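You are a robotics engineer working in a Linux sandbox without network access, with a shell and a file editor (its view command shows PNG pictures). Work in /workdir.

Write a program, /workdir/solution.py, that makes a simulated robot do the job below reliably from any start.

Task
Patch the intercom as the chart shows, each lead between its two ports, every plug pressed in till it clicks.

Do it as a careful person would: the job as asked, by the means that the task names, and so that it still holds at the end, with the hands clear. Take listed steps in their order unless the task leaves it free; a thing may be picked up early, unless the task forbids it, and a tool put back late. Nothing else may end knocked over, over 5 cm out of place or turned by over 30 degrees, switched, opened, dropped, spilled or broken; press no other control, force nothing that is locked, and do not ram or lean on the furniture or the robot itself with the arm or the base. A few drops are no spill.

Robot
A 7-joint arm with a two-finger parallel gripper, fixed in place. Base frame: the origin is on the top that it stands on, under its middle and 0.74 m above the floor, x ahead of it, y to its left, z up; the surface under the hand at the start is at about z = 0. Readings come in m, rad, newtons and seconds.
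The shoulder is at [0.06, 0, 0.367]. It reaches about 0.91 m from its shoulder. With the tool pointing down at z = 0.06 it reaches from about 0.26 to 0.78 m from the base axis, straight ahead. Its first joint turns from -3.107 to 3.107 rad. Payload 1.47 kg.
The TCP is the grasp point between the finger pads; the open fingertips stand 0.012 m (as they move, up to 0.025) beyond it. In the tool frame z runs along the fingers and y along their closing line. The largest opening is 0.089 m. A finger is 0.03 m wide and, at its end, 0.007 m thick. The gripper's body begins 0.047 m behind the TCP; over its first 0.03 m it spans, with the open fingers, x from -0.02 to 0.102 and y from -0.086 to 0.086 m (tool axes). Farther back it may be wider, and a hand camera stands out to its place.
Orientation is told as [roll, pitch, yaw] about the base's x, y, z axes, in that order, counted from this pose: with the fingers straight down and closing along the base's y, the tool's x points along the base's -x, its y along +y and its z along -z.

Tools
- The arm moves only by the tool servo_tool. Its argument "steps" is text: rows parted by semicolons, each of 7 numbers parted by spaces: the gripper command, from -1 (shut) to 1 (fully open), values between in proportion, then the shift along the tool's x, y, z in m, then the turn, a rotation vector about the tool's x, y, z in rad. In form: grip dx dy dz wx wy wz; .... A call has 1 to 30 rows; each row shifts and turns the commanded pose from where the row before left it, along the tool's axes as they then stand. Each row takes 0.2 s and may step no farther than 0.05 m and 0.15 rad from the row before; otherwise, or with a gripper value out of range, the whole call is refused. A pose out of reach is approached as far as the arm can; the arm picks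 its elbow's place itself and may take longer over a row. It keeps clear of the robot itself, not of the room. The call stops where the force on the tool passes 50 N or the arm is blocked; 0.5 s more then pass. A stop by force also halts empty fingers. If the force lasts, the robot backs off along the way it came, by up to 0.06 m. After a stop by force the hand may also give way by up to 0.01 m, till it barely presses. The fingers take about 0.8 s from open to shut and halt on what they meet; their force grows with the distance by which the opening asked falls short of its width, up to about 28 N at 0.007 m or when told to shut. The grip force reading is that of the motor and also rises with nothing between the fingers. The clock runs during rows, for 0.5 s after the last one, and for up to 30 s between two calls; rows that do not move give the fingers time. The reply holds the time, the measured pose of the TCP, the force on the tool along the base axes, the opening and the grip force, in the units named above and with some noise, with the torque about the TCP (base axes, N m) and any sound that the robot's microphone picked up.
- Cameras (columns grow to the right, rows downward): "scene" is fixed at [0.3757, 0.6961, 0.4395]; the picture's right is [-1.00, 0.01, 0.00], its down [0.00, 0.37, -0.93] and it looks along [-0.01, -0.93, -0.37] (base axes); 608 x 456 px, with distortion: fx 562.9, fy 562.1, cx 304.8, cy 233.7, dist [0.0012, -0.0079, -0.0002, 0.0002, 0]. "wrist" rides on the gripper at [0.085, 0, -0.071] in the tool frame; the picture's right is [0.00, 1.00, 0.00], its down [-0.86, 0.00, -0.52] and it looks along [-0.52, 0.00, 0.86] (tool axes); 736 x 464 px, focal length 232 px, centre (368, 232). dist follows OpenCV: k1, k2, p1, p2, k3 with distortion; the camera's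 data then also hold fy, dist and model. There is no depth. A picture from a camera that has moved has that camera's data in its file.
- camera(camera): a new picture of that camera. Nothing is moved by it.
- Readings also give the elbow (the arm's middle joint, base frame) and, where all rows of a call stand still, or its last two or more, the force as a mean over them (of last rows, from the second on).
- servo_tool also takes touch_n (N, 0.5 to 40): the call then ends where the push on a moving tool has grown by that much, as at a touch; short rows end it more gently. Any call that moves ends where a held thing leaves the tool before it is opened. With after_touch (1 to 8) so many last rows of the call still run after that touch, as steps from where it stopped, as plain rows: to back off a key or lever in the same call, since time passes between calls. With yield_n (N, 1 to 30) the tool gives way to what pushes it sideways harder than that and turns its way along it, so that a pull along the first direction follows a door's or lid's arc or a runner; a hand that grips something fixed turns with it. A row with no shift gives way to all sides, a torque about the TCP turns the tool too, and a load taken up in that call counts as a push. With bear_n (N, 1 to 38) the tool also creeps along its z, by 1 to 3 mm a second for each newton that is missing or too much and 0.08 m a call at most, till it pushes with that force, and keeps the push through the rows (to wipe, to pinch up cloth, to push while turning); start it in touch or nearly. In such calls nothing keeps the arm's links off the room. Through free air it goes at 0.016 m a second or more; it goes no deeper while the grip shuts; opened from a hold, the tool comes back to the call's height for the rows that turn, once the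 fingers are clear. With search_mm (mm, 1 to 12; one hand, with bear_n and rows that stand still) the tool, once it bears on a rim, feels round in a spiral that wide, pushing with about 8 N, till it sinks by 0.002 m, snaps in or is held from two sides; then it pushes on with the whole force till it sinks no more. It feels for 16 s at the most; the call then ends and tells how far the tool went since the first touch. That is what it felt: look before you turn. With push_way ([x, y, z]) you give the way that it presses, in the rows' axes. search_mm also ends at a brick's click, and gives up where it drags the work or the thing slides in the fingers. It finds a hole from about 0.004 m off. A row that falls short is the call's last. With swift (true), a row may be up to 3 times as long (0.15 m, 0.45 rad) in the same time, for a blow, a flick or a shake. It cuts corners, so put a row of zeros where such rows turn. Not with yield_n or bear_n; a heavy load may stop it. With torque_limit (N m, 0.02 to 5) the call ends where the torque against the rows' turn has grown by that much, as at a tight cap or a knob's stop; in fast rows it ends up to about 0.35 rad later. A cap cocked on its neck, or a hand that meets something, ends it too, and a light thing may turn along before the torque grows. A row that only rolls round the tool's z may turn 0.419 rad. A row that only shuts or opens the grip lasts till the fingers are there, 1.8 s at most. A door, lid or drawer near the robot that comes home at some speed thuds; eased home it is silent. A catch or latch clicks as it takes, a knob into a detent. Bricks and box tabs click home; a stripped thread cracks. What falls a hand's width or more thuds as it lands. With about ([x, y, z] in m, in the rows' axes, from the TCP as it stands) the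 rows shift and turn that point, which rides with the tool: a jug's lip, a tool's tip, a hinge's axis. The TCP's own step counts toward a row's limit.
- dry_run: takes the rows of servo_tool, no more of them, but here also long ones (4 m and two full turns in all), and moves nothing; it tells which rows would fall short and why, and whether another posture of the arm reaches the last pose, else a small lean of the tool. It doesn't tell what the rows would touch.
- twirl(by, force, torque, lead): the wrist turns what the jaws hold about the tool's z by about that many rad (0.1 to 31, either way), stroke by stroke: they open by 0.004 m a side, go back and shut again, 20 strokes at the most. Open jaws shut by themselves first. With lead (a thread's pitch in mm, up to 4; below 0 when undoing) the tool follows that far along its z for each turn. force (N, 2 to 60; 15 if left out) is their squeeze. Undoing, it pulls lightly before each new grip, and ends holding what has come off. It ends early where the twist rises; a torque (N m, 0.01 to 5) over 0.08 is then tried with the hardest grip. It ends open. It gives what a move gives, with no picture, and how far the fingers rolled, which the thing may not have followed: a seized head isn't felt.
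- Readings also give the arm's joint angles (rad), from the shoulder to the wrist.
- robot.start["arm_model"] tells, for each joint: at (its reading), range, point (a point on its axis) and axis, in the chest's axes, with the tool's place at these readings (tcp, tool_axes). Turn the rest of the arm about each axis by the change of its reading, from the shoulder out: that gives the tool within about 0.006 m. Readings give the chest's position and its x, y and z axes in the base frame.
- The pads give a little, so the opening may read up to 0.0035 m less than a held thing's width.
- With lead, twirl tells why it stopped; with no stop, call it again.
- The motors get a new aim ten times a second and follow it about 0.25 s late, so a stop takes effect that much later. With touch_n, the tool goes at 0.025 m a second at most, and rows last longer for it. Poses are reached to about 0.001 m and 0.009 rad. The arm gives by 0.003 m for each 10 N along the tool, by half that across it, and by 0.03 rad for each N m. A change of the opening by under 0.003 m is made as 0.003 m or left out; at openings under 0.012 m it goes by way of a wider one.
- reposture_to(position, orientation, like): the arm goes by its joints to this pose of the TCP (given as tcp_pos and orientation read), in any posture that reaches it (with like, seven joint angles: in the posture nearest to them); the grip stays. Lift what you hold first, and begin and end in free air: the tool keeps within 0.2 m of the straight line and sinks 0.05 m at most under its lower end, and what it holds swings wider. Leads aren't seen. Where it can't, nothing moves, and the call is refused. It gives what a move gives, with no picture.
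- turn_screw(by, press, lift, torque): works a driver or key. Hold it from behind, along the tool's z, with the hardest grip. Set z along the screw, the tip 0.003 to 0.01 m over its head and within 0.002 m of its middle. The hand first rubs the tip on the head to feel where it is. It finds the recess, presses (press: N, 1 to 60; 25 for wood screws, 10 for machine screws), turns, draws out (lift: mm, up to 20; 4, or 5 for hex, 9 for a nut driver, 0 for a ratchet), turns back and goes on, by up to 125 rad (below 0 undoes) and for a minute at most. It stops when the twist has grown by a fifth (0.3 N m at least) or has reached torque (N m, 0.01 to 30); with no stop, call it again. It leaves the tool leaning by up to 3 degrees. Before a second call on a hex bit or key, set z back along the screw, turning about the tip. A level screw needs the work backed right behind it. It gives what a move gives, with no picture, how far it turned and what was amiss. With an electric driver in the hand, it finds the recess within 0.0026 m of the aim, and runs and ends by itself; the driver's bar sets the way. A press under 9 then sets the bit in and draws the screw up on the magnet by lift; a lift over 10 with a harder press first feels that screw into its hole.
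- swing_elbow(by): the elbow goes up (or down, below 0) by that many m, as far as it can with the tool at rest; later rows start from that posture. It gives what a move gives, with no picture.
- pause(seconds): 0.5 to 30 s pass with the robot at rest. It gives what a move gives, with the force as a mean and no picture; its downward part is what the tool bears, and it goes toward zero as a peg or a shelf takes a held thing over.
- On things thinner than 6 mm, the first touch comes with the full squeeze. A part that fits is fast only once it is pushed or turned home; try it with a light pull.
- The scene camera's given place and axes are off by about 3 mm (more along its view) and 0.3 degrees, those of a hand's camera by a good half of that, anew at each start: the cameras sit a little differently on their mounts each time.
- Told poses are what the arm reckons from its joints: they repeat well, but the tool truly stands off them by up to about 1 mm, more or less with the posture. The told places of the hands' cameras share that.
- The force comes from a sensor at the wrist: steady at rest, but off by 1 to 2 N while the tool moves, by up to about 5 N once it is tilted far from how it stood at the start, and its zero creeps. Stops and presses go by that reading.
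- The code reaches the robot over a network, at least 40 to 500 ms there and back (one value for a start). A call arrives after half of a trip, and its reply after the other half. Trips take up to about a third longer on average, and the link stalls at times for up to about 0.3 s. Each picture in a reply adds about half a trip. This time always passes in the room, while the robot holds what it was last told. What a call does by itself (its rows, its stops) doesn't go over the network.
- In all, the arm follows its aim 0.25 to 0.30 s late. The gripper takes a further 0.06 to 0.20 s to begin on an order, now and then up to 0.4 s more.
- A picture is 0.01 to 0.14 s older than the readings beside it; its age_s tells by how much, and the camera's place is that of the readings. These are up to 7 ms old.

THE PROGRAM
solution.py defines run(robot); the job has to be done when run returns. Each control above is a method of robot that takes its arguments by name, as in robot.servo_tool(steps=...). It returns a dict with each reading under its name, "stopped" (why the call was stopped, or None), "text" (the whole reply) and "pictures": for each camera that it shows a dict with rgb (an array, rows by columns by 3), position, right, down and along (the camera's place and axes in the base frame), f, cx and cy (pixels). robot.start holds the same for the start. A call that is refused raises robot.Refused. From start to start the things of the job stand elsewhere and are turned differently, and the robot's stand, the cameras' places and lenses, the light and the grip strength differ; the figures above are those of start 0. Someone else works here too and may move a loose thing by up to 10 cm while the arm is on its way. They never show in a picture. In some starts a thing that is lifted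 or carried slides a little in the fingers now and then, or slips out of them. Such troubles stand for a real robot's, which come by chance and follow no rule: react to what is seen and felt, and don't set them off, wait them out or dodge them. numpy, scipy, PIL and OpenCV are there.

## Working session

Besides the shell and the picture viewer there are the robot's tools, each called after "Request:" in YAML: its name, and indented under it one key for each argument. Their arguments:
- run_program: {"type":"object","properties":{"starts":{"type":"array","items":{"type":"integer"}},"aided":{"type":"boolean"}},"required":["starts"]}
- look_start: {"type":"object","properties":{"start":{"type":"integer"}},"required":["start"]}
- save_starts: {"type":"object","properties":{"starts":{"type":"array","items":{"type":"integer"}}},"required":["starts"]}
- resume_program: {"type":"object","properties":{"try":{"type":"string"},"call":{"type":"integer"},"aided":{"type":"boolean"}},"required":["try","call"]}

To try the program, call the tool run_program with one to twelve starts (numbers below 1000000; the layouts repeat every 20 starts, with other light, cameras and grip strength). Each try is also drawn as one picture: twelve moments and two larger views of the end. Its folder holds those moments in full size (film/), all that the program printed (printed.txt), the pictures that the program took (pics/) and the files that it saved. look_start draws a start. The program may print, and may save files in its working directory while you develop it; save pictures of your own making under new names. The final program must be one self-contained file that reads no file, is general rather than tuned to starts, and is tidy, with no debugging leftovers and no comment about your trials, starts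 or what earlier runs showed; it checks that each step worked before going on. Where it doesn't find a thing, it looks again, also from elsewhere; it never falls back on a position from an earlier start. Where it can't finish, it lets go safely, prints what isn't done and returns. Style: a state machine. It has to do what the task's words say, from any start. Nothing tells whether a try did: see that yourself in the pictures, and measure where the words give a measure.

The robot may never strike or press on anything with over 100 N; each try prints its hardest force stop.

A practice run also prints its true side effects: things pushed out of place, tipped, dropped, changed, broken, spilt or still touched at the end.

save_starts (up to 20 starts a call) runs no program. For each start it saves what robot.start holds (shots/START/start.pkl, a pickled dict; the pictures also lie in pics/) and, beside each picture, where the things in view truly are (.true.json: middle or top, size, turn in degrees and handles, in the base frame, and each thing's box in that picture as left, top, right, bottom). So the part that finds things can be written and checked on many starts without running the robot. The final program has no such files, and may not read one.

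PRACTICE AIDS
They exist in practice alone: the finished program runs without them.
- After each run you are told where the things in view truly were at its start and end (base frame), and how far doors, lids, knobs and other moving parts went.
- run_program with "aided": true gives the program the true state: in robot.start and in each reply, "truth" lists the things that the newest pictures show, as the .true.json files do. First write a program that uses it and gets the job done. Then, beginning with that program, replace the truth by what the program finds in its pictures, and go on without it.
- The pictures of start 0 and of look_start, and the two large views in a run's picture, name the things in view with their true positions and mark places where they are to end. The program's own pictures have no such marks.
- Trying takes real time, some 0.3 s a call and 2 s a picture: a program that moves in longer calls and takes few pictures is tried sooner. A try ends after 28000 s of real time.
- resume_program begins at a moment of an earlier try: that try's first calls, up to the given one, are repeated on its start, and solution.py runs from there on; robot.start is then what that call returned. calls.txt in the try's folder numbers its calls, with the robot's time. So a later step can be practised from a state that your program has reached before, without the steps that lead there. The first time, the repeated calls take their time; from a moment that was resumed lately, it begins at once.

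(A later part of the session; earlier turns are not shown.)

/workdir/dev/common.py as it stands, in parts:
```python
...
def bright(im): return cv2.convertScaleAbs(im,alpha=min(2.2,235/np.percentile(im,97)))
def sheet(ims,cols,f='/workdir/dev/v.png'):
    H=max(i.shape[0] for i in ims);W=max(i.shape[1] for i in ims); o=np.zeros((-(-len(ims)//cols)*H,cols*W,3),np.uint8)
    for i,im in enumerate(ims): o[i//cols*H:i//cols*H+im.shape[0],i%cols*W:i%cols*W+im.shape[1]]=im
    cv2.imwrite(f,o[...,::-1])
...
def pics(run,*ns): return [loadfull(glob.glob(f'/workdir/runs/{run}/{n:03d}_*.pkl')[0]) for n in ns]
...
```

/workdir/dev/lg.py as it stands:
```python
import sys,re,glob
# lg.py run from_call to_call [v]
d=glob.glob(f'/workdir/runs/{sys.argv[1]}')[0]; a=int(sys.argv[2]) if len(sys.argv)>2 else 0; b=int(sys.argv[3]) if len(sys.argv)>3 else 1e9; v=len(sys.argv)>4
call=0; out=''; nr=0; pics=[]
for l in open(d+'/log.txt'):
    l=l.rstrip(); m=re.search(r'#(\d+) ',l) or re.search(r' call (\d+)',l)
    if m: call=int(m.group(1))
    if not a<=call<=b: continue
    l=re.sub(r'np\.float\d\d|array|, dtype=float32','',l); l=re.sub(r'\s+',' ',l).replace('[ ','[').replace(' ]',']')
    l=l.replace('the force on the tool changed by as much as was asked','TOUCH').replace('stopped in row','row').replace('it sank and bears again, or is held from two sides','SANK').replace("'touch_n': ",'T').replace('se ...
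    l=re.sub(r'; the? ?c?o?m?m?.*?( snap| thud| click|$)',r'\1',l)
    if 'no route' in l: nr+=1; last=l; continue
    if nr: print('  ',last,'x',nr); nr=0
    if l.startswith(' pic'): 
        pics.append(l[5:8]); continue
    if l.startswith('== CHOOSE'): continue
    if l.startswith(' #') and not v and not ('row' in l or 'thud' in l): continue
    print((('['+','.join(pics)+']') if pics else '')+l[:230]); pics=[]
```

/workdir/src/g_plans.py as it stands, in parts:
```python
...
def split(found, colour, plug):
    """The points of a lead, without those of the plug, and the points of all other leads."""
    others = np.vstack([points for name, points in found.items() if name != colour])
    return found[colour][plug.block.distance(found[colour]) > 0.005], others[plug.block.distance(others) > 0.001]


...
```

Request:
run_program:
  starts: [0,10,11,6]
  aided: true

```text
start 0: the program ran to its end; ended at 1298 s after 694 calls; force stops 0; side effects: none; picture: runs/031_start0/film.png
truly, at the start (base frame, m): red patch lead middle [0.39, 0.085, 0.003]; red plug middle [0.29, 0.147, 0.007], turned -111.0 degrees; red plug middle [0.275, 0.107, 0.007], turned -111.0 degrees; blue patch lead middle [0.176, -0.455, 0.004]; blue plug middle [0.113, -0.355, 0.007], turned -136.0 degrees; blue plug middle [0.082, -0.387, 0.007], turned -140.0 degrees; yellow patch lead middle [0.501, -0.109, 0.003]; yellow plug middle [0.466, -0.034, 0.007], turned -144.0 degrees; yellow plug middle [0.432, -0.059, 0.007], turned -144.0 degrees; green patch lead middle [0.067, -0.379, 0.003]; orange patch lead middle [0.583, -0.032, 0.003]; orange plug middle [0.556, 0.077, 0.007], turned -165.0 degrees; orange plug middle [0.515, 0.066, 0.007], turned -165.0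 degrees; patch chart middle [0.5, -0.3, 0.133], turned -135.0 degrees
truly, at the end (base frame, m): red patch lead middle [0.285, -0.213, 0.108]; red plug middle [0.212, -0.142, 0.042], turned 45.0 degrees; red plug middle [0.381, -0.17, 0.067], turned -135.0 degrees; blue patch lead middle [0.239, -0.222, 0.071]; blue plug middle [0.141, -0.212, 0.042], turned 46.0 degrees; blue plug middle [0.346, -0.206, 0.067], turned -135.0 degrees; yellow patch lead middle [0.311, -0.118, 0.074]; yellow plug middle [0.311, -0.24, 0.067], turned -135.0 degrees; yellow plug middle [0.282, -0.071, 0.042], turned 45.0 degrees; green patch lead middle [0.219, -0.257, 0.09]; green plug middle [0.177, -0.177, 0.042], turned -136.0 degrees; green plug middle [0.275, -0.276, 0.067], turned -135.0 degrees; orange patch lead middle [0.291, -0.21, 0.099]; orange plug middle [0.241, -0.311, 0.067], turned 45.0 degrees; orange plug middle [0.248, -0.106, 0.043], turned -135.0 degrees; patch chart middle [0.5, -0.3, 0.133], turned -135.0 degrees
BMC B0:fgssbllwpR B1:fgssbllwpR G0:fgsssblwlwpR G1:fgssbllwlwllwpR R1:fgssblwlwpR R0:fgssblwlwpR Y0:fgssbllwlwpR Y1:fgssbllwlwlwpR O0:fgssbllwpR O1:fgssbllwpRI | seated 10 t 1298 real 2965 Counter({'snap': 10, 'shrug': 1})

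start 10: the program ran to its end; ended at 1856 s after 1004 calls; force stops 1, the hardest at 50 N; side effects: none; picture: runs/031_start10/film.png
truly, at the start (base frame, m): red patch lead middle [0.275, 0.232, 0.006]; red plug middle [0.169, 0.268, 0.007], turned -107.0 degrees; red plug middle [0.156, 0.228, 0.007], turned -107.0 degrees; blue patch lead middle [0.418, -0.249, 0.003]; blue plug middle [0.328, -0.209, 0.007], turned -80.0 degrees; blue plug middle [0.335, -0.251, 0.007], turned -80.0 degrees; yellow patch lead middle [0.382, 0.227, 0.003]; yellow plug middle [0.269, 0.197, 0.007], turned -65.0 degrees; yellow plug middle [0.287, 0.159, 0.007], turned -65.0 degrees; green patch lead middle [0.263, -0.314, 0.003]; green plug middle [0.159, -0.262, 0.007], turned -107.0 degrees; green plug middle [0.147, -0.302, 0.007], turned -107.0 degrees; orange patch lead middle [0.449, 0.362, 0.003]; orange plug middle [0.334, 0.381, 0.007], turned -89.0 degrees; orange plug middle [0.334, 0.339, 0.007], turned -89.0 degrees
truly, at the end (base frame, m): red patch lead middle [0.351, -0.039, 0.083]; red plug middle [0.39, 0.049, 0.067], turned -90.0 degrees; red plug middle [0.25, -0.05, 0.043], turned 90.0 degrees; blue patch lead middle [0.288, -0.051, 0.129]; blue plug middle [0.389, -0.001, 0.069], turned 90.0 degrees; blue plug middle [0.25, -0.147, 0.045], turned 90.0 degrees; yellow patch lead middle [0.326, -0.045, 0.077]; yellow plug middle [0.39, -0.049, 0.068], turned -90.0 degrees; yellow plug middle [0.25, 0.05, 0.043], turned -90.0 degrees; green patch lead middle [0.31, -0.154, 0.093]; green plug middle [0.25, -0.1, 0.043], turned 91.0 degrees; green plug middle [0.391, -0.1, 0.067], turned -90.0 degrees; orange patch lead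 middle [0.365, -0.048, 0.101]; orange plug middle [0.391, -0.148, 0.069], turned -89.0 degrees; orange plug middle [0.25, 0.0, 0.042], turned -90.0 degrees; patch chart middle [0.549, -0.124, 0.133], turned -88.0 degrees
BMC Y0:+ Y1:fgssblwlwpR R1:fgssblwlwpR R0:+ O0:fgssbllwlwlwpR O1:fgssbllwpR B0:fgssbllwplssbllwpR B1:fcgm B1:fgssbllwlwlwpR G0:fgssblwlwpR G1:fgssblwlwllwlwlwpRI | seated 10 t 1856 real 3742 Counter({'shrug': 65, 'snap': 10})

start 11: the program ran to its end; ended at 1721 s after 818 calls; force stops 0; side effects: none; picture: runs/031_start11/film.png
truly, at the start (base frame, m): red patch lead middle [0.431, 0.193, 0.005]; red plug middle [0.325, 0.14, 0.007], turned -56.0 degrees; red plug middle [0.345, 0.122, 0.007], turned -63.0 degrees; blue patch lead middle [0.327, -0.476, 0.003]; blue plug middle [0.224, -0.421, 0.007], turned -108.0 degrees; blue plug middle [0.212, -0.46, 0.007], turned -108.0 degrees; yellow patch lead middle [0.334, 0.087, 0.003]; yellow plug middle [0.217, 0.077, 0.007], turned -72.0 degrees; yellow plug middle [0.23, 0.037, 0.007], turned -72.0 degrees; green patch lead middle [0.41, -0.516, 0.004]; green plug middle [0.294, -0.525, 0.007], turned -75.0 degrees; green plug middle [0.304, -0.566, 0.007], turned -75.0 degrees; orange patch lead middle [0.408, 0.228, 0.003]; orange plug middle [0.3, 0.265, 0.007], turned -94.0 degrees; orange plug middle [0.289, 0.225, 0.007], turned -97.0 degrees
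truly, at the end (base frame, m): red patch lead middle [0.311, -0.192, 0.082]; red plug middle [0.39, -0.101, 0.068], turned 90.0 degrees; red plug middle [0.249, -0.199, 0.042], turned -90.0 degrees; blue patch lead middle [0.304, -0.202, 0.081]; blue plug middle [0.25, -0.3, 0.042], turned 90.0 degrees; blue plug middle [0.39, -0.151, 0.067], turned -90.0 degrees; yellow patch lead middle [0.309, -0.187, 0.072]; yellow plug middle [0.39, -0.201, 0.068], turned -90.0 degrees; yellow plug middle [0.25, -0.101, 0.042], turned 90.0 degrees; green patch lead middle [0.309, -0.304, 0.107]; green plug middle [0.25, -0.25, 0.042], turned 90.0 degrees; green plug middle [0.39, -0.251, 0.067], turned -90.0 degrees; orange patch lead middle [0.311, -0.227, 0.072]; orange plug middle [0.39, -0.3, 0.067], turned 89.0 degrees; orange plug middle [0.25, -0.15, 0.043], turned 90.0 degrees; patch chart middle [0.578, -0.262, 0.133], turned -97.0 degrees
BMC Y0:fgssblwlwpR Y1:fgssd Y1:fgssbllwlwpR R1:fg R1:fg R1:fg R1:fg R1:fcgm R1:fgssbllwpR R0:fgssbllwpR O0:fgssblwlwpR O1:fcgm O1:fgssbllwpR B0:fgssbllwlwpR B1:fgssblwlwpR G0:fgssbllwpR G1:+I | seated 10 t 1721 real 3488 Counter({'snap': 10, 'shrug': 2})

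start 6: the program ran to its end; ended at 1869 s after 844 calls; force stops 0; side effects: ic orange lead a is still touched; ic orange lead is still touched; picture: runs/031_start6/film.png
truly, at the start (base frame, m): red patch lead middle [0.231, 0.469, 0.003]; red plug middle [0.124, 0.516, 0.007], turned -103.0 degrees; red plug middle [0.114, 0.475, 0.007], turned -103.0 degrees; blue patch lead middle [0.331, 0.0, 0.003]; blue plug middle [0.238, 0.07, 0.007], turned -117.0 degrees; blue plug middle [0.219, 0.032, 0.007], turned -117.0 degrees; yellow patch lead middle [0.239, 0.41, 0.005]; yellow plug middle [0.154, 0.405, 0.007], turned -117.0 degrees; yellow plug middle [0.135, 0.368, 0.007], turned -117.0 degrees; green patch lead middle [0.39, -0.125, 0.003]; green plug middle [0.291, -0.063, 0.007], turned -112.0 degrees; green plug middle [0.275, -0.102, 0.007], turned -112.0 degrees; orange patch lead middle [0.214, 0.637, 0.003]; orange plug middle [0.097, 0.642, 0.007], turned -82.0 degrees; orange plug middle [0.103, 0.6, 0.007], turned -82.0 degrees
truly, at the end (base frame, m): red patch lead middle [0.338, 0.264, 0.142]; red plug middle [0.25, 0.249, 0.042], turned 90.0 degrees; red plug middle [0.39, 0.349, 0.068], turned 90.0 degrees; blue patch lead middle [0.335, 0.211, 0.078]; blue plug middle [0.39, 0.3, 0.067], turned 90.0 degrees; blue plug middle [0.25, 0.149, 0.044], turned 90.0 degrees; yellow patch lead middle [0.307, 0.259, 0.069]; yellow plug middle [0.39, 0.25, 0.067], turned 89.0 degrees; yellow plug middle [0.25, 0.351, 0.042], turned 91.0 degrees; green patch lead middle [0.331, 0.238, 0.069]; green plug middle [0.39, 0.199, 0.067], turned -90.0 degrees; green plug middle [0.25, 0.201, 0.043], turned 90.0 degrees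; orange patch lead middle [0.314, 0.191, 0.093]; orange plug middle [0.371, 0.1, 0.088], turned 90.0 degrees; orange plug middle [0.25, 0.299, 0.043], turned 90.0 degrees; patch chart middle [0.611, 0.195, 0.133], turned -93.0 degrees
BMCCC B0:+ B1:fgssbllwpR G0:+ G1:fgssbllwplwpVld G1:fgssbllwlwpR Y0:fgssbllwpR Y1:fgssbllwlwllwpR R1:fgssbllwpR R0:fgssbllwlwplwpVld R0:+ O0:fgssbllwpR O1:fgss | seated 9 t 1868 real 3911 Counter({'snap': 9, 'shrug': 3})
```

```bash
cd /workdir/dev; python3 why.py 031; grep -n "pop\|thud\|SHRUG" ../runs/031_*/log.txt | cut -c9-200
```

```text
/031_start0
031_start10
  B1@480 [.28 -.196 .013]n[.97 .04 -.24]r.69 g0/ FIND GRAS MOVE
031_start11
  Y1@76 noplug [.468 -.108 .022]n[.48 .45 -.76]r-.01 g26/1.5 GRAS STAN STAN PUT_
  R1@197 [.347 .123 .007]n[-.89 -.45 .]r.0 [.327 .141 .007]n[-.83 -.56 .]r.0 g26/.2 g26/.3 GRAS #207T
  R1@210 [.347 .123 .007]n[-.89 -.45 .]r.0 [.327 .14 .007]n[-.83 -.56 .]r.0 g57/.2 g26/.3 GRAS #219T
  R1@222 [.347 .122 .007]n[-.89 -.45 .]r.0 [.327 .14 .007]n[-.83 -.56 .]r.0 g55/.2 g57/.2 GRAS #231T
  R1@234 [.326 .14 .007]n[-.82 -.57 .]r.0 [.347 .122 .007]n[-.89 -.46 .]r.0 g25/.2 g29/.3 GRAS #243T
  R1@246 [.347 .122 .007]n[-.89 -.45 .]r.0 [.326 .14 .007]n[-.83 -.56 .]r.0 g57/.2 g57/.2 FIND GRAS #262T MOVE
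  O1@450 [.469 -.082 .018]n[.32 .75 -.58]r.02 g3/3.6 FIND GRAS MOVE
/031_start6
  G1@217 [.476 .126 .016]n[.48 -.75 -.46]r.33 g26/.9 GRAS STAN STAN BRIN FEEL FEEL SWEE PRES FEEL SWEE PRES SHOV FEEL #314left PUT_
  R0@581 [.19 .421 .014]n[-.59 .74 -.32]r.74ERR22 g89/.5 GRAS STAN STAN BRIN FEEL FEEL SWEE FEEL SWEE PRES FEEL SWEE PRES SHOV #676T FEEL PUT_
  O1@806 [.093 .517 .009]n[-.52 .85 -.13]r.99ERR89 g81/.0 GRAS STAN #822T STAN
031_start0/log.txt:176:   SHRUG 0 side(tool) [ 0.7 -0.7 -0.1] T [-0.03  0.01  0.  ]
031_start10/log.txt:165:   SHRUG 0 side(tool) [0.4 0.9 0. ] T [ 0.07 -0.03  0.  ]
031_start10/log.txt:173:   SHRUG 1 side(tool) [0.8 0.6 0.1] T [ 0.07 -0.07  0.  ]
031_start10/log.txt:320:   SHRUG 0 side(tool) [ 0.8 -0.6  0.2] T [-0.03 -0.01  0.01]
031_start10/log.txt:323:   SHRUG 1 side(tool) [ 0.4 -0.9  0.1] T [-0.04  0.01  0.02]
031_start10/log.txt:491:   SHRUG 0 side(tool) [-0.7  0.8  0. ] T [ 0.03  0.02 -0.  ]
031_start10/log.txt:662:   SHRUG 0 side(tool) [ 1. -0. -0.] T [ 0.01 -0.01  0.01]
031_start10/log.txt:670:   SHRUG 1 side(tool) [-0.3  0.9  0. ] T [0.04 0.03 0.01]
031_start10/log.txt:677:   SHRUG 1 side(tool) [0.8 0.5 0. ] T [ 0.03 -0.01  0.02]
031_start10/log.txt:684:   SHRUG 1 side(tool) [ 0.1 -1.   0.2] T [ 0.1  -0.02  0.03]
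031_start10/log.txt:691:   SHRUG 1 side(tool) [ 0.9 -0.3 -0.2] T [-0.07  0.05  0.01]
031_start10/log.txt:698:   SHRUG 1 side(tool) [ 0.8 -0.3 -0.4] T [ 0.04 -0.01  0.  ]
031_start10/log.txt:705:   SHRUG 1 side(tool) [-0.8 -0.6  0.2] T [ 0.05 -0.01  0.01]
031_start10/log.txt:712:   SHRUG 1 side(tool) [-0.2 -0.9 -0.3] T [-0.03  0.07 -0.  ]
031_start10/log.txt:719:   SHRUG 1 side(tool) [-1.  -0.  -0.1] T [-0.05  0.   -0.  ]
031_start10/log.txt:726:   SHRUG 1 side(tool) [ 0.7 -0.7  0.3] T [-0.    0.07  0.  ]
031_start10/log.txt:733:   SHRUG 1 side(tool) [ 0.6 -0.7 -0.4] T [-0.01 -0.04  0.01]
031_start10/log.txt:740:   SHRUG 1 side(tool) [-0.9  0.2  0.4] T [-0.02 -0.02  0.01]
031_start10/log.txt:747:   SHRUG 1 side(tool) [-0.3  0.9  0. ] T [ 0.04 -0.01  0.01]
031_start10/log.txt:754:   SHRUG 1 side(tool) [1.  0.3 0. ] T [0.1  0.04 0.02]
031_start10/log.txt:761:   SHRUG 1 side(tool) [-0.9 -0.1  0.4] T [ 0.09 -0.05  0.01]
031_start10/log.txt:768:   SHRUG 1 side(tool) [-0.8 -0.3 -0.4] T [0.   0.08 0.01]
031_start10/log.txt:775:   SHRUG 1 side(tool) [-0.5  0.9 -0.1] T [-0.02  0.04 -0.  ]
031_start10/log.txt:782:   SHRUG 1 side(tool) [-1.   0.1 -0.3] T [ 0.13 -0.01  0.01]
031_start10/log.txt:789:   SHRUG 1 side(tool) [-0.4  0.9 -0.1] T [0.02 0.05 0.01]
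031_start10/log.txt:796:   SHRUG 1 side(tool) [-0.1 -0.9  0.4] T [0.12 0.02 0.01]
031_start10/log.txt:803:   SHRUG 1 side(tool) [ 0.9 -0.4 -0.2] T [-0.06  0.   -0.  ]
031_start10/log.txt:810:   SHRUG 1 side(tool) [-0.4 -0.9 -0. ] T [ 0.   -0.03  0.01]
031_start10/log.txt:817:   SHRUG 1 side(tool) [0.7 0.6 0.4] T [-0.09  0.02  0.01]
031_start10/log.txt:824:   SHRUG 1 side(tool) [ 0.6  0.6 -0.4] T [ 0.1  -0.04  0.01]
031_start10/log.txt:927:   SHRUG 0 side(tool) [-0.4  0.9  0.1] T [0.03 0.02 0.  ]
031_start10/log.txt:935:   SHRUG 1 side(tool) [ 0.9  0.3 -0.2] T [ 0.02 -0.02  0.02]
031_start10/log.txt:1023:   SHRUG 0 side(tool) [-0.2  1.  -0. ] T [0.05 0.04 0.06]
031_start10/log.txt:1031:   SHRUG 1 side(tool) [-0.6  0.8 -0.1] T [0.09 0.13 0.1 ]
031_start10/log.txt:1039:   SHRUG 1 side(tool) [-0.6  0.8 -0.1] T [0.14 0.15 0.12]
031_start10/log.txt:1048:   SHRUG 1 side(tool) [ 1.  -0.2  0.1] T [0.13 0.14 0.11]
031_start10/log.txt:1055:   SHRUG 1 side(tool) [-0.9  0.4  0.2] T [ 0.1  -0.03  0.03]
031_start10/log.txt:1063:   SHRUG 1 side(tool) [0.4 0.9 0. ] T [0.16 0.14 0.11]
031_start10/log.txt:1072:   SHRUG 1 side(tool) [ 0.1 -1.   0.2] T [0.24 0.12 0.13]
031_start10/log.txt:1079:   SHRUG 1 side(tool) [ 1.  -0.2 -0. ] T [-0.08 -0.04  0.03]
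031_start10/log.txt:1199:   SHRUG 0 side(tool) [ 0.  1. -0.] T [ 0.01 -0.    0.01]
031_start10/log.txt:1207:   SHRUG 1 side(tool) [ 0.4  0.9 -0.1] T [ 0.09 -0.04  0.11]
031_start10/log.txt:1210:   SHRUG 1 side(tool) [ 0.1  1.  -0. ] T [ 0.13 -0.01  0.16]
031_start10/log.txt:1212:   SHRUG 1 side(tool) [ 0.5 -0.8 -0.1] T [ 0.13 -0.02  0.16]
031_start10/log.txt:1214:   SHRUG 1 side(tool) [-1.   0.2  0.1] T [ 0.13 -0.02  0.16]
031_start10/log.txt:1216:   SHRUG 1 side(tool) [ 0.9  0.5 -0.1] T [ 0.14 -0.02  0.16]
031_start10/log.txt:1218:   SHRUG 1 side(tool) [-0.3 -0.9  0.1] T [ 0.14 -0.02  0.16]
031_start10/log.txt:1220:   SHRUG 1 side(tool) [-0.4  0.9  0. ] T [ 0.13 -0.02  0.17]
031_start10/log.txt:1222:   SHRUG 1 side(tool) [ 0.9 -0.3 -0.1] T [ 0.13 -0.01  0.16]
031_start10/log.txt:1224:   SHRUG 1 side(tool) [-0.9 -0.3  0.1] T [ 0.13 -0.02  0.16]
031_start10/log.txt:1226:   SHRUG 1 side(tool) [ 0.4  0.9 -0.1] T [ 0.12 -0.01  0.16]
031_start10/log.txt:1228:   SHRUG 1 side(tool) [ 0.4 -0.9 -0. ] T [ 0.14 -0.    0.15]
031_start10/log.txt:1230:   SHRUG 1 side(tool) [-0.9  0.5  0.1] T [ 0.12 -0.01  0.16]
031_start10/log.txt:1232:   SHRUG 1 side(tool) [ 1.   0.3 -0.1] T [ 0.13 -0.    0.16]
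031_start10/log.txt:1234:   SHRUG 1 side(tool) [-0.6 -0.8  0.1] T [ 0.11 -0.01  0.16]
031_start10/log.txt:1236:   SHRUG 1 side(tool) [-0.2  1.   0. ] T [ 0.13 -0.    0.17]
031_start10/log.txt:1238:   SHRUG 1 side(tool) [ 0.8 -0.5 -0.1] T [0.12 0.01 0.16]
031_start10/log.txt:1240:   SHRUG 1 side(tool) [-1.  -0.2  0.1] T [0.14 0.01 0.16]
031_start10/log.txt:1242:   SHRUG 1 side(tool) [ 0.7  0.7 -0.1] T [ 0.12 -0.    0.16]
031_start10/log.txt:1244:   SHRUG 1 side(tool) [ 0. -1.  0.] T [ 0.14 -0.    0.15]
031_start10/log.txt:1246:   SHRUG 1 side(tool) [-0.7  0.7  0.1] T [0.14 0.01 0.15]
031_start10/log.txt:1248:   SHRUG 1 side(tool) [ 1.   0.  -0.1] T [0.13 0.01 0.15]
031_start10/log.txt:1250:   SHRUG 1 side(tool) [-0.8 -0.6  0.1] T [ 0.12 -0.    0.17]
031_start10/log.txt:1252:   SHRUG 1 side(tool) [ 0.2  1.  -0. ] T [ 0.11 -0.01  0.16]
031_start10/log.txt:1255:   SHRUG 0 side(tool) [-0.4  0.9  0. ] T [0.14 0.01 0.1 ]
031_start10/log.txt:1263:   SHRUG 1 side(tool) [-0.3 -0.9  0.1] T [-0.01  0.02  0.01]
031_start11/log.txt:714:   SHRUG 0 side(tool) [ 0.6 -0.8 -0.1] T [-0.01  0.05  0.  ]
031_start11/log.txt:891:   SHRUG 0 side(tool) [-0.4 -0.9  0. ] T [-0.08 -0.15  0.02]
031_start6/log.txt:97:   SHRUG 0 side(tool) [0.5 0.9 0.1] T [ 0.07 -0.03 -0.03]
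031_start6/log.txt:934:   SHRUG 0 side(tool) [ 0.1  1.  -0. ] T [ 0.17 -0.09 -0.06]
031_start6/log.txt:942:   SHRUG 1 side(tool) [ 0.2  1.  -0. ] T [ 0.14 -0.09 -0.07]
```

```bash
cd /workdir/dev; sed -n 655,690p ../runs/031_start10/log.txt | sed 's/stopped in row/row/; s/the force on the tool.*/TOUCH/' | cut -c1-140; echo ...; sed -n 1190,1216p ../runs/031_start10/log.txt | sed 's/stopped in row/row/; s/the force on the tool changed.*/TOUCH/' | cut -c1-200; grep -n "passed\|50 N\|blocked" ../runs/031_start10/log.txt | cut -c1-250 | head; grep -n "== RELEASE" ../runs/031_start10/log.txt; tail -12 ../runs/031_start10/log.txt | cut -c1-120
```

```text
== MOVE_LEAD blue (1, 1) call 503 t 991 real 2086
      #504 servo_ t1004 n21 {'touch_n': 5} [ 0.32  -0.36   0.097] F [-0.4  0.2 -0.8] w 0.0032 J 0.2 -0.2 0.4  
      #505 servo_ t1007 n2 {'touch_n': 5} [ 0.32 -0.36  0.05] F [-0.3  0.1 -0.5] w 0.0032 J 0.1 -0.2 0.5  
      #506 servo_ t1009 n7 {'touch_n': 3} [ 0.32  -0.361  0.03 ] F [-0.4 -0.7  1.2] w 0.0032 J 0.1 -0.2 0.5 row 7: TOUCH
      #507 servo_ t1010 n1  [ 0.321 -0.36   0.03 ] F [-0.3 -0.1  1.9] w 0.022 J 0.1 -0.2 0.5  
      #508 servo_ t1012 n7 {'touch_n': 3} [ 0.32  -0.36   0.064] F [-0.3 -0.1 -0.9] w 0.0223 J 0.1 -0.2 0.4  
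      #509 servo_ t1014 n3  [ 0.32  -0.36   0.064] F [-0.2 -0.1 -0.9] w 0.0223 J 0.1 -0.2 0.4  
   SHRUG 0 side(tool) [ 1. -0. -0.] T [ 0.01 -0.01  0.01]
      pic 063_move_lead_blue
      #511 servo_ t1015 n1  [ 0.32  -0.36   0.064] F [-0.2 -0.1 -0.9] w 0.0304 J 0.1 -0.2 0.4  
      #512 servo_ t1016 n2  [ 0.32  -0.361  0.039] F [-2.6  2.3 10.1] w 0.0307 J 0.1 -0.2 0.5  
      #513 servo_ t1017 n1 {'touch_n': 3} [ 0.32  -0.361  0.039] F [-2.6  2.  10.1] w 0.0307 J 0.1 -0.2 0.5  
      #514 servo_ t1019 n1  [ 0.32  -0.362  0.039] F [-0.2  0.  -0.7] w 0.0887 J 0.1 -0.2 0.5  
      #515 servo_ t1021 n7 {'touch_n': 3} [ 0.32  -0.359  0.064] F [-0.4  0.  -0.7] w 0.0887 J 0.1 -0.2 0.4  
      #516 servo_ t1022 n3  [ 0.321 -0.359  0.064] F [-0.4  0.1 -0.7] w 0.0887 J 0.1 -0.2 0.4  
   SHRUG 1 side(tool) [-0.3  0.9  0. ] T [0.04 0.03 0.01]
      #517 servo_ t1024 n1  [ 0.321 -0.359  0.064] F [-0.4  0.  -0.7] w 0.0296 J 0.1 -0.2 0.4  
      #518 servo_ t1025 n2  [ 0.32  -0.363  0.038] F [-3.3 -0.6  9. ] w 0.0304 J 0.1 -0.2 0.5  
      #519 servo_ t1026 n12 {'touch_n': 3} [ 0.319 -0.365  0.037] F [-0.2 -0.2 -0.2] w 0.0296 J 0.1 -0.2 0.4 row 2: TOUCH
      #520 servo_ t1027 n1  [ 0.319 -0.364  0.038] F [-0.2  0.  -0.5] w 0.0887 J 0.1 -0.2 0.4  
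      #521 servo_ t1029 n6 {'touch_n': 3} [ 0.32  -0.363  0.064] F [-0.2 -0.2 -0.8] w 0.0887 J 0.1 -0.2 0.4  
      #522 servo_ t1030 n3  [ 0.32  -0.363  0.064] F [-0.2 -0.2 -0.9] w 0.0887 J 0.1 -0.2 0.4  
   SHRUG 1 side(tool) [0.8 0.5 0. ] T [ 0.03 -0.01  0.02]
      #523 servo_ t1032 n1  [ 0.32  -0.363  0.064] F [-0.4  0.  -0.7] w 0.0299 J 0.1 -0.2 0.4  
      #524 servo_ t1034 n2  [ 0.32  -0.363  0.035] F [-0.2  0.  -0.6] w 0.0299 J 0.1 -0.2 0.4  
      #525 servo_ t1037 n13 {'touch_n': 3} [ 0.335 -0.301  0.035] F [-0.5  0.  -0.6] w 0.0299 J 0.4 0.1 0.1  
      #526 servo_ t1038 n1  [ 0.335 -0.302  0.035] F [-0.6  0.  -0.7] w 0.0884 J 0.4 0.1 0.1  
      #527 servo_ t1041 n7 {'touch_n': 3} [ 0.335 -0.302  0.065] F [-0.4 -0.1 -0.8] w 0.0884 J 0.5 0.1 0.1  
      #528 servo_ t1042 n3  [ 0.335 -0.302  0.065] F [-0.5 -0.1 -0.7] w 0.0884 J 0.5 0.1 0.1  
   SHRUG 1 side(tool) [ 0.1 -1.   0.2] T [ 0.1  -0.02  0.03]
      #529 servo_ t1043 n1  [ 0.335 -0.302  0.065] F [-0.6 -0.1 -0.6] w 0.0299 J 0.5 0.1 0.1  
      #530 servo_ t1044 n1  [ 0.335 -0.302  0.035] F [-0.5  0.2 -0.8] w 0.0299 J 0.4 0.1 0.1  
      #531 servo_ t1049 n21 {'touch_n': 3} [ 0.263 -0.376  0.034] F [-0.2  0.1 -0.7] w 0.0299 J -0.1 -0.6 0.9  
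      #532 servo_ t1051 n1  [ 0.262 -0.376  0.035] F [-0.3  0.1 -0.8] w 0.0887 J -0.1 -0.6 0.9  
      #533 servo_ t1052 n6 {'touch_n': 3} [ 0.262 -0.376  0.065] F [-0.2  0.2 -0.7] w 0.0887 J -0.1 -0.6 0.8  
      #534 servo_ t1054 n3  [ 0.263 -0.376  0.065] F [-0.2  0.3 -0.9] w 0.0887 J -0.1 -0.6 0.8  
...
      #943 servo_ t1770 n4  [ 0.39  -0.093  0.098] F [-2.2 -0.8 14.8] w 0.0139 J -0.1 -0.2 -1.7  
      #944 servo_ t1771 n4  [ 0.39  -0.092  0.097] F [-0.8 -1.6 13.2] w 0.0139 J -0.1 -0.3 -1.5  
      #945 servo_ t1773 n4  [ 0.39  -0.092  0.096] F [-1.   2.4 16.5] w 0.0139 J -0.1 -0.3 -1.5  
      #946 servo_ t1774 n4  [ 0.389 -0.09   0.093] F [ 1.5 -2.6 12.9] w 0.0139 J -0.2 -0.4 -1.4  snap
== RELEASE green (1, 3) call 946 t 1774 real 3614
      #947 servo_ t1775 n2  [ 0.39  -0.09   0.093] F [ 2.4 -4.4 -4.8] w 0.0139 J -0.2 -0.4 -1.4  
      #948 servo_ t1777 n1  [ 0.39  -0.091  0.093] F [-1.  -2.5  0.1] w 0.0215 J -0.2 -0.4 -1.4  
      #949 servo_ t1779 n7 {'touch_n': 3} [ 0.388 -0.089  0.13 ] F [-0.1 -0.5 -1.8] w 0.022 J -0.1 -0.3 -1.5  
      #950 servo_ t1780 n3  [ 0.388 -0.089  0.13 ] F [-0.1 -0.5 -1.7] w 0.022 J -0.1 -0.3 -1.5  
   SHRUG 0 side(tool) [ 0.  1. -0.] T [ 0.01 -0.    0.01]
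      pic 090_release_green
      #952 servo_ t1782 n1  [ 0.388 -0.089  0.129] F [-0.4 -0.8 -1.7] w 0.0299 J -0.1 -0.3 -1.5  
      #953 servo_ t1783 n1  [ 0.389 -0.089  0.102] F [-1.2 -2.6  1.2] w 0.0296 J -0.2 -0.4 -1.4  
      #954 servo_ t1784 n1 {'touch_n': 3} [ 0.389 -0.089  0.102] F [-1.1 -2.6  1.1] w 0.0296 J -0.2 -0.4 -1.4  
      #955 servo_ t1785 n1  [ 0.387 -0.09   0.1  ] F [-2.5 -3.8 -0.6] w 0.0887 J -0.2 -0.4 -1.5  
      #956 servo_ t1788 n6 {'touch_n': 3} [ 0.384 -0.092  0.123] F [-2.4 -3.  -2.2] w 0.0879 J -0.1 -0.3 -1.5 row 6: TOUCH
      #957 servo_ t1789 n3  [ 0.384 -0.092  0.123] F [-2.4 -2.9 -2.1] w 0.0879 J -0.1 -0.3 -1.5  
   SHRUG 1 side(tool) [ 0.4  0.9 -0.1] T [ 0.09 -0.04  0.11]
      #958 servo_ t1790 n2 {'touch_n': 3} [ 0.384 -0.092  0.128] F [-2.9 -4.  -3.1] w 0.0879 J -0.1 -0.3 -1.5  
      #959 servo_ t1791 n3  [ 0.384 -0.092  0.128] F [-2.9 -4.  -3.1] w 0.0879 J -0.1 -0.3 -1.5  
   SHRUG 1 side(tool) [ 0.1  1.  -0. ] T [ 0.13 -0.01  0.16]
      #960 servo_ t1792 n3  [ 0.384 -0.092  0.128] F [-3. -4. -3.] w 0.0879 J -0.1 -0.3 -1.5  
   SHRUG 1 side(tool) [ 0.5 -0.8 -0.1] T [ 0.13 -0.02  0.16]
      #961 servo_ t1794 n3  [ 0.384 -0.092  0.128] F [-2.9 -3.9 -3. ] w 0.0879 J -0.1 -0.3 -1.5  
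   SHRUG 1 side(tool) [-1.   0.2  0.1] T [ 0.13 -0.02  0.16]
      #962 servo_ t1795 n3  [ 0.384 -0.092  0.128] F [-2.9 -4.  -3.1] w 0.0879 J -0.1 -0.3 -1.5  
   SHRUG 1 side(tool) [ 0.9  0.5 -0.1] T [ 0.14 -0.02  0.16]
409:      #313 servo_ t614 n3 {'bear_n': 12, 'search_mm': 4} [ 0.257 -0.     0.057] F [0.2 0.6 1. ] w 0.0159 J -0.5 0.7 -0.5 stopped in row 3: the force on the tool passed its limit at 50 N (the readings are from after the stop); the c snap
83:== RELEASE yellow (0, 0) call 63 t 109 real 207
158:== RELEASE yellow (1, 2) call 121 t 225 real 472
249:== RELEASE red (1, 0) call 191 t 366 real 750
313:== RELEASE red (0, 2) call 240 t 469 real 955
410:== RELEASE orange (0, 1) call 313 t 614 real 1279
484:== RELEASE orange (1, 4) call 371 t 731 real 1541
620:== RELEASE blue (0, 4) call 476 t 937 real 1987
922:== RELEASE blue (1, 1) call 727 t 1401 real 2847
1015:== RELEASE green (0, 3) call 799 t 1528 real 3092
1194:== RELEASE green (1, 3) call 946 t 1774 real 3614
      pic 094_inspect_green
   shift [0.4]
   shift [0.8]
   shift [-3.1]
   shift [-0.3]
   shift [-1.5]
   shift [-1.5]
   shift [-0.8]
   shift [-1.3]
   shift [-1.2]
   shift [-1.1]
      #1004 servo_ t1856 n16 {'touch_n': 3} [ 0.321 -0.025  0.279] F [-0.1 -0.4 -1.6] w 0.0299 J -0.0 -0.4 -1.2  
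```

```bash
cd /workdir/dev; for r in 0 10 11 6; do grep -B3 -A1 "SHRUG" ../runs/031_start$r/log.txt | grep -B4 " pic " | grep -v "^--" | sed 's/stopped in row/row/; s/the force on the tool.*/TOUCH/; s/servo_ //; s/J .*row/row/; s/ J .*//; s/  */ /g' | cut -c1-100 | grep -v "n3 \[" ; done; cat > t_g.py <<'E'
from common import *
ims=[]
for a in sys.argv[2:]:
    r,n=a.split(':'); v=pics(r,int(n))[0]; im=np.ascontiguousarray(cv2.resize(bright(v.rgb[64:,48:688]),(416,260),interpolation=cv2.INTER_AREA)); cv2.putText(im,a[4:],(4,16),0,.6,(255,0,255),2); ims.append(im)
sheet(ims,int(sys.argv[1]))
E
python3 t_g.py 3 $(for r in 0 10 11 6; do grep -A1 SHRUG ../runs/031_start$r/log.txt | grep " pic " | awk -v r=$r '{print "031_start" r ":" substr($2,1,3)}'; done)
```

```text
 #136 t263 n1 [ 0.343 -0.202 0.099] F [-0.1 -0.1 0.3] w 0.024
 #137 t265 n7 {'touch_n': 3} [ 0.342 -0.199 0.11 ] F [-0.5 -0.3 -0.1] w 0.024 row 5: TOUCH
 #138 t266 n5 {'touch_n': 3} [ 0.342 -0.198 0.113] F [-0.3 -0.2 -0.4] w 0.024 row 3: TOUCH
 SHRUG 0 side(tool) [ 0.7 -0.7 -0.1] T [-0.03 0.01 0. ]
 pic 020_release_blue
 #126 t231 n5 {'touch_n': 3} [ 0.382 -0.049 0.108] F [-0.5 0.6 -2.8] w 0.0241 row 3: TOUCH
 SHRUG 0 side(tool) [0.4 0.9 0. ] T [ 0.07 -0.03 0. ]
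 pic 019_release_yellow
 #245 t478 n24 {'touch_n': 3} [ 0.248 -0.054 0.142] F [-0.2 0.1 -0.5] w 0.0299 row 9: TOUCH
 #246 t479 n17 {'touch_n': 3} [ 0.248 -0.053 0.145] F [ 0. 0.1 -0.5] w 0.0299 row 3: TOUCH
 SHRUG 0 side(tool) [ 0.8 -0.6 0.2] T [-0.03 -0.01 0.01]
 pic 031_release_red
 #375 t737 n3 {'touch_n': 3} [ 0.396 -0.15 0.128] F [-1. 0.1 -1. ] w 0.0241 row 3: TOUCH
 #376 t738 n1 {'touch_n': 3} [ 0.396 -0.15 0.131] F [-2. -0.1 -3.1] w 0.0241
 SHRUG 0 side(tool) [-0.7 0.8 0. ] T [ 0.03 0.02 -0. ]
 pic 046_release_orange
 #507 t1010 n1 [ 0.321 -0.36 0.03 ] F [-0.3 -0.1 1.9] w 0.022
 #508 t1012 n7 {'touch_n': 3} [ 0.32 -0.36 0.064] F [-0.3 -0.1 -0.9] w 0.0223
 SHRUG 0 side(tool) [ 1. -0. -0.] T [ 0.01 -0.01 0.01]
 pic 063_move_lead_blue
 #729 t1403 n1 [0.39 0.008 0.098] F [-0.8 0.3 0.4] w 0.022
 #730 t1405 n7 {'touch_n': 3} [0.39 0.008 0.132] F [-0.2 -0.2 -1.4] w 0.022
 SHRUG 0 side(tool) [-0.4 0.9 0.1] T [0.03 0.02 0. ]
 pic 072_release_blue
 #805 t1537 n19 {'touch_n': 3} [ 0.265 -0.1 0.138] F [ 0.3 -2.1 -4.2] w 0.0876 row 3: TOUCH
 SHRUG 0 side(tool) [-0.2 1. -0. ] T [0.05 0.04 0.06]
 pic 079_release_green
 #948 t1777 n1 [ 0.39 -0.091 0.093] F [-1. -2.5 0.1] w 0.0215
 #949 t1779 n7 {'touch_n': 3} [ 0.388 -0.089 0.13 ] F [-0.1 -0.5 -1.8] w 0.022
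 SHRUG 0 side(tool) [ 0. 1. -0.] T [ 0.01 -0. 0.01]
 pic 090_release_green
 #540 t1148 n1 [ 0.39 -0.299 0.095] F [-0.2 0.3 0.1] w 0.0221
 #541 t1149 n7 {'touch_n': 3} [ 0.39 -0.299 0.106] F [-0.1 0.3 -0.9] w 0.0221 row 4: TOUCH
 #542 t1150 n5 {'touch_n': 3} [ 0.39 -0.3 0.11] F [-0.4 0.3 0.1] w 0.0221 row 3: TOUCH
 SHRUG 0 side(tool) [ 0.6 -0.8 -0.1] T [-0.01 0.05 0. ]
 pic 084_release_orange
 #679 t1438 n1 [ 0.39 -0.15 0.094] F [-0.2 0.8 -0.2] w 0.0221
 #680 t1440 n7 {'touch_n': 3} [ 0.39 -0.15 0.129] F [ 0.1 1.2 -2.7] w 0.0221
 SHRUG 0 side(tool) [-0.4 -0.9 0. ] T [-0.08 -0.15 0.02]
 pic 098_release_blue
 #72 t158 n7 {'touch_n': 3} [0.267 0.149 0.098] F [ 0.1 -0.1 -0.4] w 0.024
 #73 t159 n26 {'touch_n': 3} [0.266 0.147 0.102] F [ 0.3 -3. -2.1] w 0.0884 row 3: TOUCH
 SHRUG 0 side(tool) [0.5 0.9 0.1] T [ 0.07 -0.03 -0.03]
 pic 015_release_blue
 #734 t1588 n7 {'touch_n': 3} [0.249 0.261 0.104] F [ 0. 0.6 -0.1] w 0.0219
 #735 t1591 n25 {'touch_n': 3} [0.248 0.26 0.157] F [-0.1 1. -1.6] w 0.0884 row 13: TOUCH
 SHRUG 0 side(tool) [ 0.1 1. -0. ] T [ 0.17 -0.09 -0.06]
 pic 083_release_red
```

View /workdir/dev/v.png

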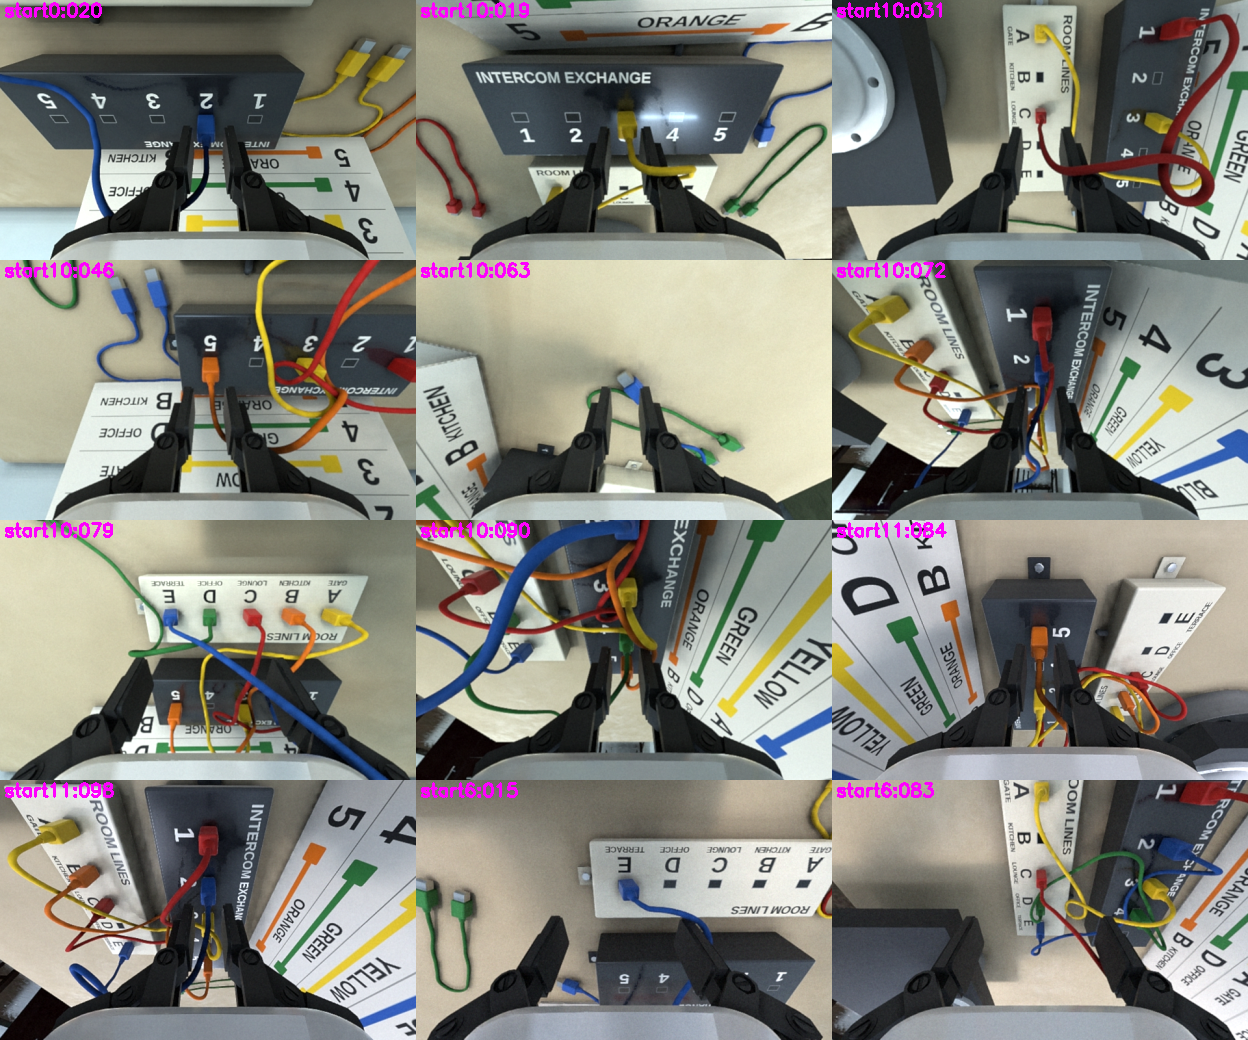

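```bash
cd /workdir/dev; python3 lg.py 031_start6 252 316 v | grep -v "^== SWEEP" | sed 's/ J [-0-9. ]*//; s/ t[0-9]* / /' | cut -c1-110 | paste - - | cut -c1-220; python3 lg.py 031_start11 205 209 v | cut -c1-120;  python3 lg.py 031_start11 217 220 v | cut -c1-120
```

```text
 #252 n5 [0.427 0.098 0.116] F [-0.3 0. -1.1] w 0.016	== STAND_UP green (1, 3) call 252 539 real 1113
== BRING green (1, 3) call 252 539 real 1113	 #253 n26 {T5} [0.396 0.192 0.166] F [0. 0.1 -0.9] w 0.016
 #254 n2 {T5} [0.393 0.2 0.166] F [-0.1 0.1 -0.7] w 0.016	 #255 n1 {T5} [0.392 0.2 0.136] F [-0.2 0.3 -0.5] w 0.016
== FEEL_LID green (1, 3) call 255 550 real 1143	 #256 n2 [0.392 0.2 0.136] F [-0.2 0.3 -0.6] w 0.016
[039] #258 n8 {T4} [0.376 0.2 0.118] F [0.1 0.5 -0.6] w 0.016	 #259 n13 {T3} [0.377 0.2 0.11] F [0. 0.4 0.1] w 0.016row 6: TOUCH
== FEEL_LID green (1, 3) call 259 556 real 1161	 #260 n6 [0.391 0.199 0.14] F [0. 0.2 -0.9] w 0.016
[040] #262 n8 {T4} [0.391 0.183 0.121] F [-0.1 0.2 -0.5] w 0.016	 #263 n13 {T3} [0.392 0.184 0.11] F [-0.2 0.3 -0.1] w 0.016row 8: TOUCH
 #264 n2 [0.392 0.183 0.11] F [-0.1 0.4 -0.4] w 0.016	 #265 n4 {T4} [0.391 0.2 0.11] F [0.1 0.1 -0.5] w 0.016
== PRESS green (1, 3) call 265 566 real 1191	 #266 n3 [0.391 0.2 0.11] F [0.1 0.2 -0.5] w 0.016
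 #267 n9 {T7} [0.392 0.2 0.108] F [0.3 0.4 -0.4] w 0.016row 4: TOUCH	 #268 n3 {'bear_n': 12, 'search_mm': 4} [0.4 0.201 0.103] F [-6.1 1. 4.4] w 0.016
 #269 n4 [0.398 0.201 0.103] F [-3.8 0.7 2.3] w 0.016	 #270 n4 [0.396 0.201 0.104] F [-0.3 -0.9 5.2] w 0.016
 #271 n4 [0.396 0.201 0.104] F [-1.4 -1.2 8.7] w 0.016	 #272 n4 [0.395 0.201 0.103] F [-0.9 -1.1 11.5] w 0.016
 #273 n4 [0.394 0.2 0.103] F [0.4 -0.7 13.3] w 0.016	 #274 n4 [0.395 0.2 0.102] F [1.1 -1.1 15.6] w 0.016
 #275 n4 [0.395 0.2 0.101] F [1.2 0.2 17.] w 0.016	 #276 n4 [0.395 0.2 0.099] F [2.2 -0.1 17.] w 0.016
 #277 n4 [0.395 0.2 0.097] F [3.6 -0.1 18.1] w 0.016	 #278 n4 [0.395 0.2 0.095] F [3.1 0.8 20.2] w 0.016
 #279 n4 [0.394 0.2 0.093] F [2.3 1. 20.4] w 0.016	== FEEL_LID green (1, 3) call 279 605 real 1303
 #280 n11 [0.394 0.199 0.14] F [-0.2 0.4 -0.7] w 0.016	[041] #282 n8 {T4} [0.411 0.199 0.121] F [0. 0.5 -0.6] w 0.016
 #283 n13 {T3} [0.411 0.199 0.096] F [0. 0.4 -0.6] w 0.016	 #284 n2 [0.411 0.199 0.095] F [-0.1 0.3 -0.6] w 0.016
 #285 n11 {T4} [0.367 0.199 0.095] F [0.3 0.5 -0.6] w 0.016	 #286 n7 {T4} [0.396 0.199 0.095] F [-0.1 0.2 -0.7] w 0.016
== PRESS green (1, 3) call 286 621 real 1350	 #287 n3 [0.395 0.199 0.095] F [-0.1 0.3 -0.7] w 0.016
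 #288 n9 {T7} [0.396 0.199 0.093] F [0.2 0.4 -0.4] w 0.016row 4: TOUCH	 #289 n3 {'bear_n': 12, 'search_mm': 4} [0.405 0.201 0.088] F [3.2 -0.7 3.8] w 0.016
 #290 n4 [0.406 0.201 0.087] F [-0.2 -0.9 7.8] w 0.016	 #291 n4 [0.405 0.2 0.087] F [-0.6 -0.4 10.6] w 0.016
 #292 n4 [0.406 0.2 0.087] F [-3.2 0.4 15.4] w 0.016	 #293 n4 [0.405 0.2 0.087] F [0.9 -0.3 16.1] w 0.016
 #294 n4 [0.404 0.2 0.086] F [0. -0.6 18.3] w 0.016	 #295 n4 [0.403 0.2 0.086] F [1.2 0.2 16.9] w 0.016
 #296 n4 [0.404 0.2 0.084] F [-0.9 -0.8 21.6] w 0.016	 #297 n4 [0.404 0.201 0.084] F [0.8 0. 22.4] w 0.016
 #298 n4 [0.405 0.2 0.083] F [-0.6 0.5 21.5] w 0.016	 #299 n4 [0.405 0.2 0.083] F [-0.8 -0.2 26.4] w 0.016
 #300 n4 [0.405 0.2 0.083] F [-0.7 -0.2 26.5] w 0.016	 #301 n4 [0.405 0.2 0.083] F [0.3 1. 25.6] w 0.016
 #302 n4 [0.405 0.2 0.083] F [-0.3 0.5 28.5] w 0.016	 #303 n4 [0.405 0.2 0.083] F [-2.2 -1.2 32.4] w 0.016
 #304 n4 [0.405 0.2 0.083] F [-0.4 -1.2 36.3] w 0.016	== SHOVE green (1, 3) call 304 666 real 1472
 #305 n2 [0.404 0.2 0.083] F [1.4 -0.3 5.4] w 0.016	 #306 n1 [0.404 0.2 0.083] F [-0.1 0.1 -0.5] w 0.024
 #307 n8 [0.391 0.2 0.118] F [0. 0.4 -0.7] w 0.024	 #308 n1 [0.391 0.2 0.118] F [0. 0.5 -0.7] w 0.008
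 #309 n28 {T34} [0.39 0.202 0.095] F [-4.4 0.1 11.4] w 0.008	 #310 n6 [0.39 0.2 0.119] F [0.3 0.3 -0.7] w 0.008
 #311 n1 [0.39 0.2 0.118] F [0.2 0.2 -0.7] w 0.026	 #312 n6 {T5} [0.387 0.2 0.095] F [0.1 0.2 -0.3] w 0.026
 #313 n1 [0.388 0.202 0.099] F [-0.5 1.2 5.4] w 0.0	== FEEL_LID green (1, 3) call 313 686 real 1515
 #314 n5 [0.387 0.201 0.12] F [0. 0.4 -0.8] w 0.0row 3: the held thing left the tool	== PUT_DOWN green (1, 3) call 314 687 real 1518
 #315 n1 [0.387 0.2 0.12] F [0. 0.2 -0.5] w 0.0219	 #316 n7 {T3} [0.387 0.201 0.155] F [0. 0.5 -0.5] w 0.0219
 #205 repost t438 n1 [0.369 0.133 0.09] F [-0.3 -1.9 0.6] w 0.03 J 0.0 -0.0 -0.0
[033] shift [0.4 -0.5]
 #207 t443 n17 {T5} [0.358 0.128 0.037] F [-0.1 -2. 0.8] w 0.03 J 0.0 -0.0 -0.0 row 17: TOUCH
 #208 t444 n1 [0.36 0.129 0.041] F [-0.3 -1.6 0.8] w 0.03 J 0.0 -0.0 -0.0
 #209 t447 n2 {T5} [0.369 0.134 0.09] F [-0.2 -2.1 0.5] w 0.03 J 0.0 -0.0 -0.0
 #217 repost t462 n1 [0.343 0.152 0.092] F [-0.5 -1.1 0.5] w 0.03 J 0.0 -0.0 -0.1
[037] shift [0.4 -0.2]
 #219 t466 n17 {T5} [0.339 0.147 0.042] F [-0.6 -0.9 1.5] w 0.03 J 0.0 -0.1 -0.1 row 15: TOUCH
 #220 t468 n1 [0.339 0.148 0.046] F [-0.5 -0.7 0.5] w 0.03 J 0.0 -0.0 -0.1
```

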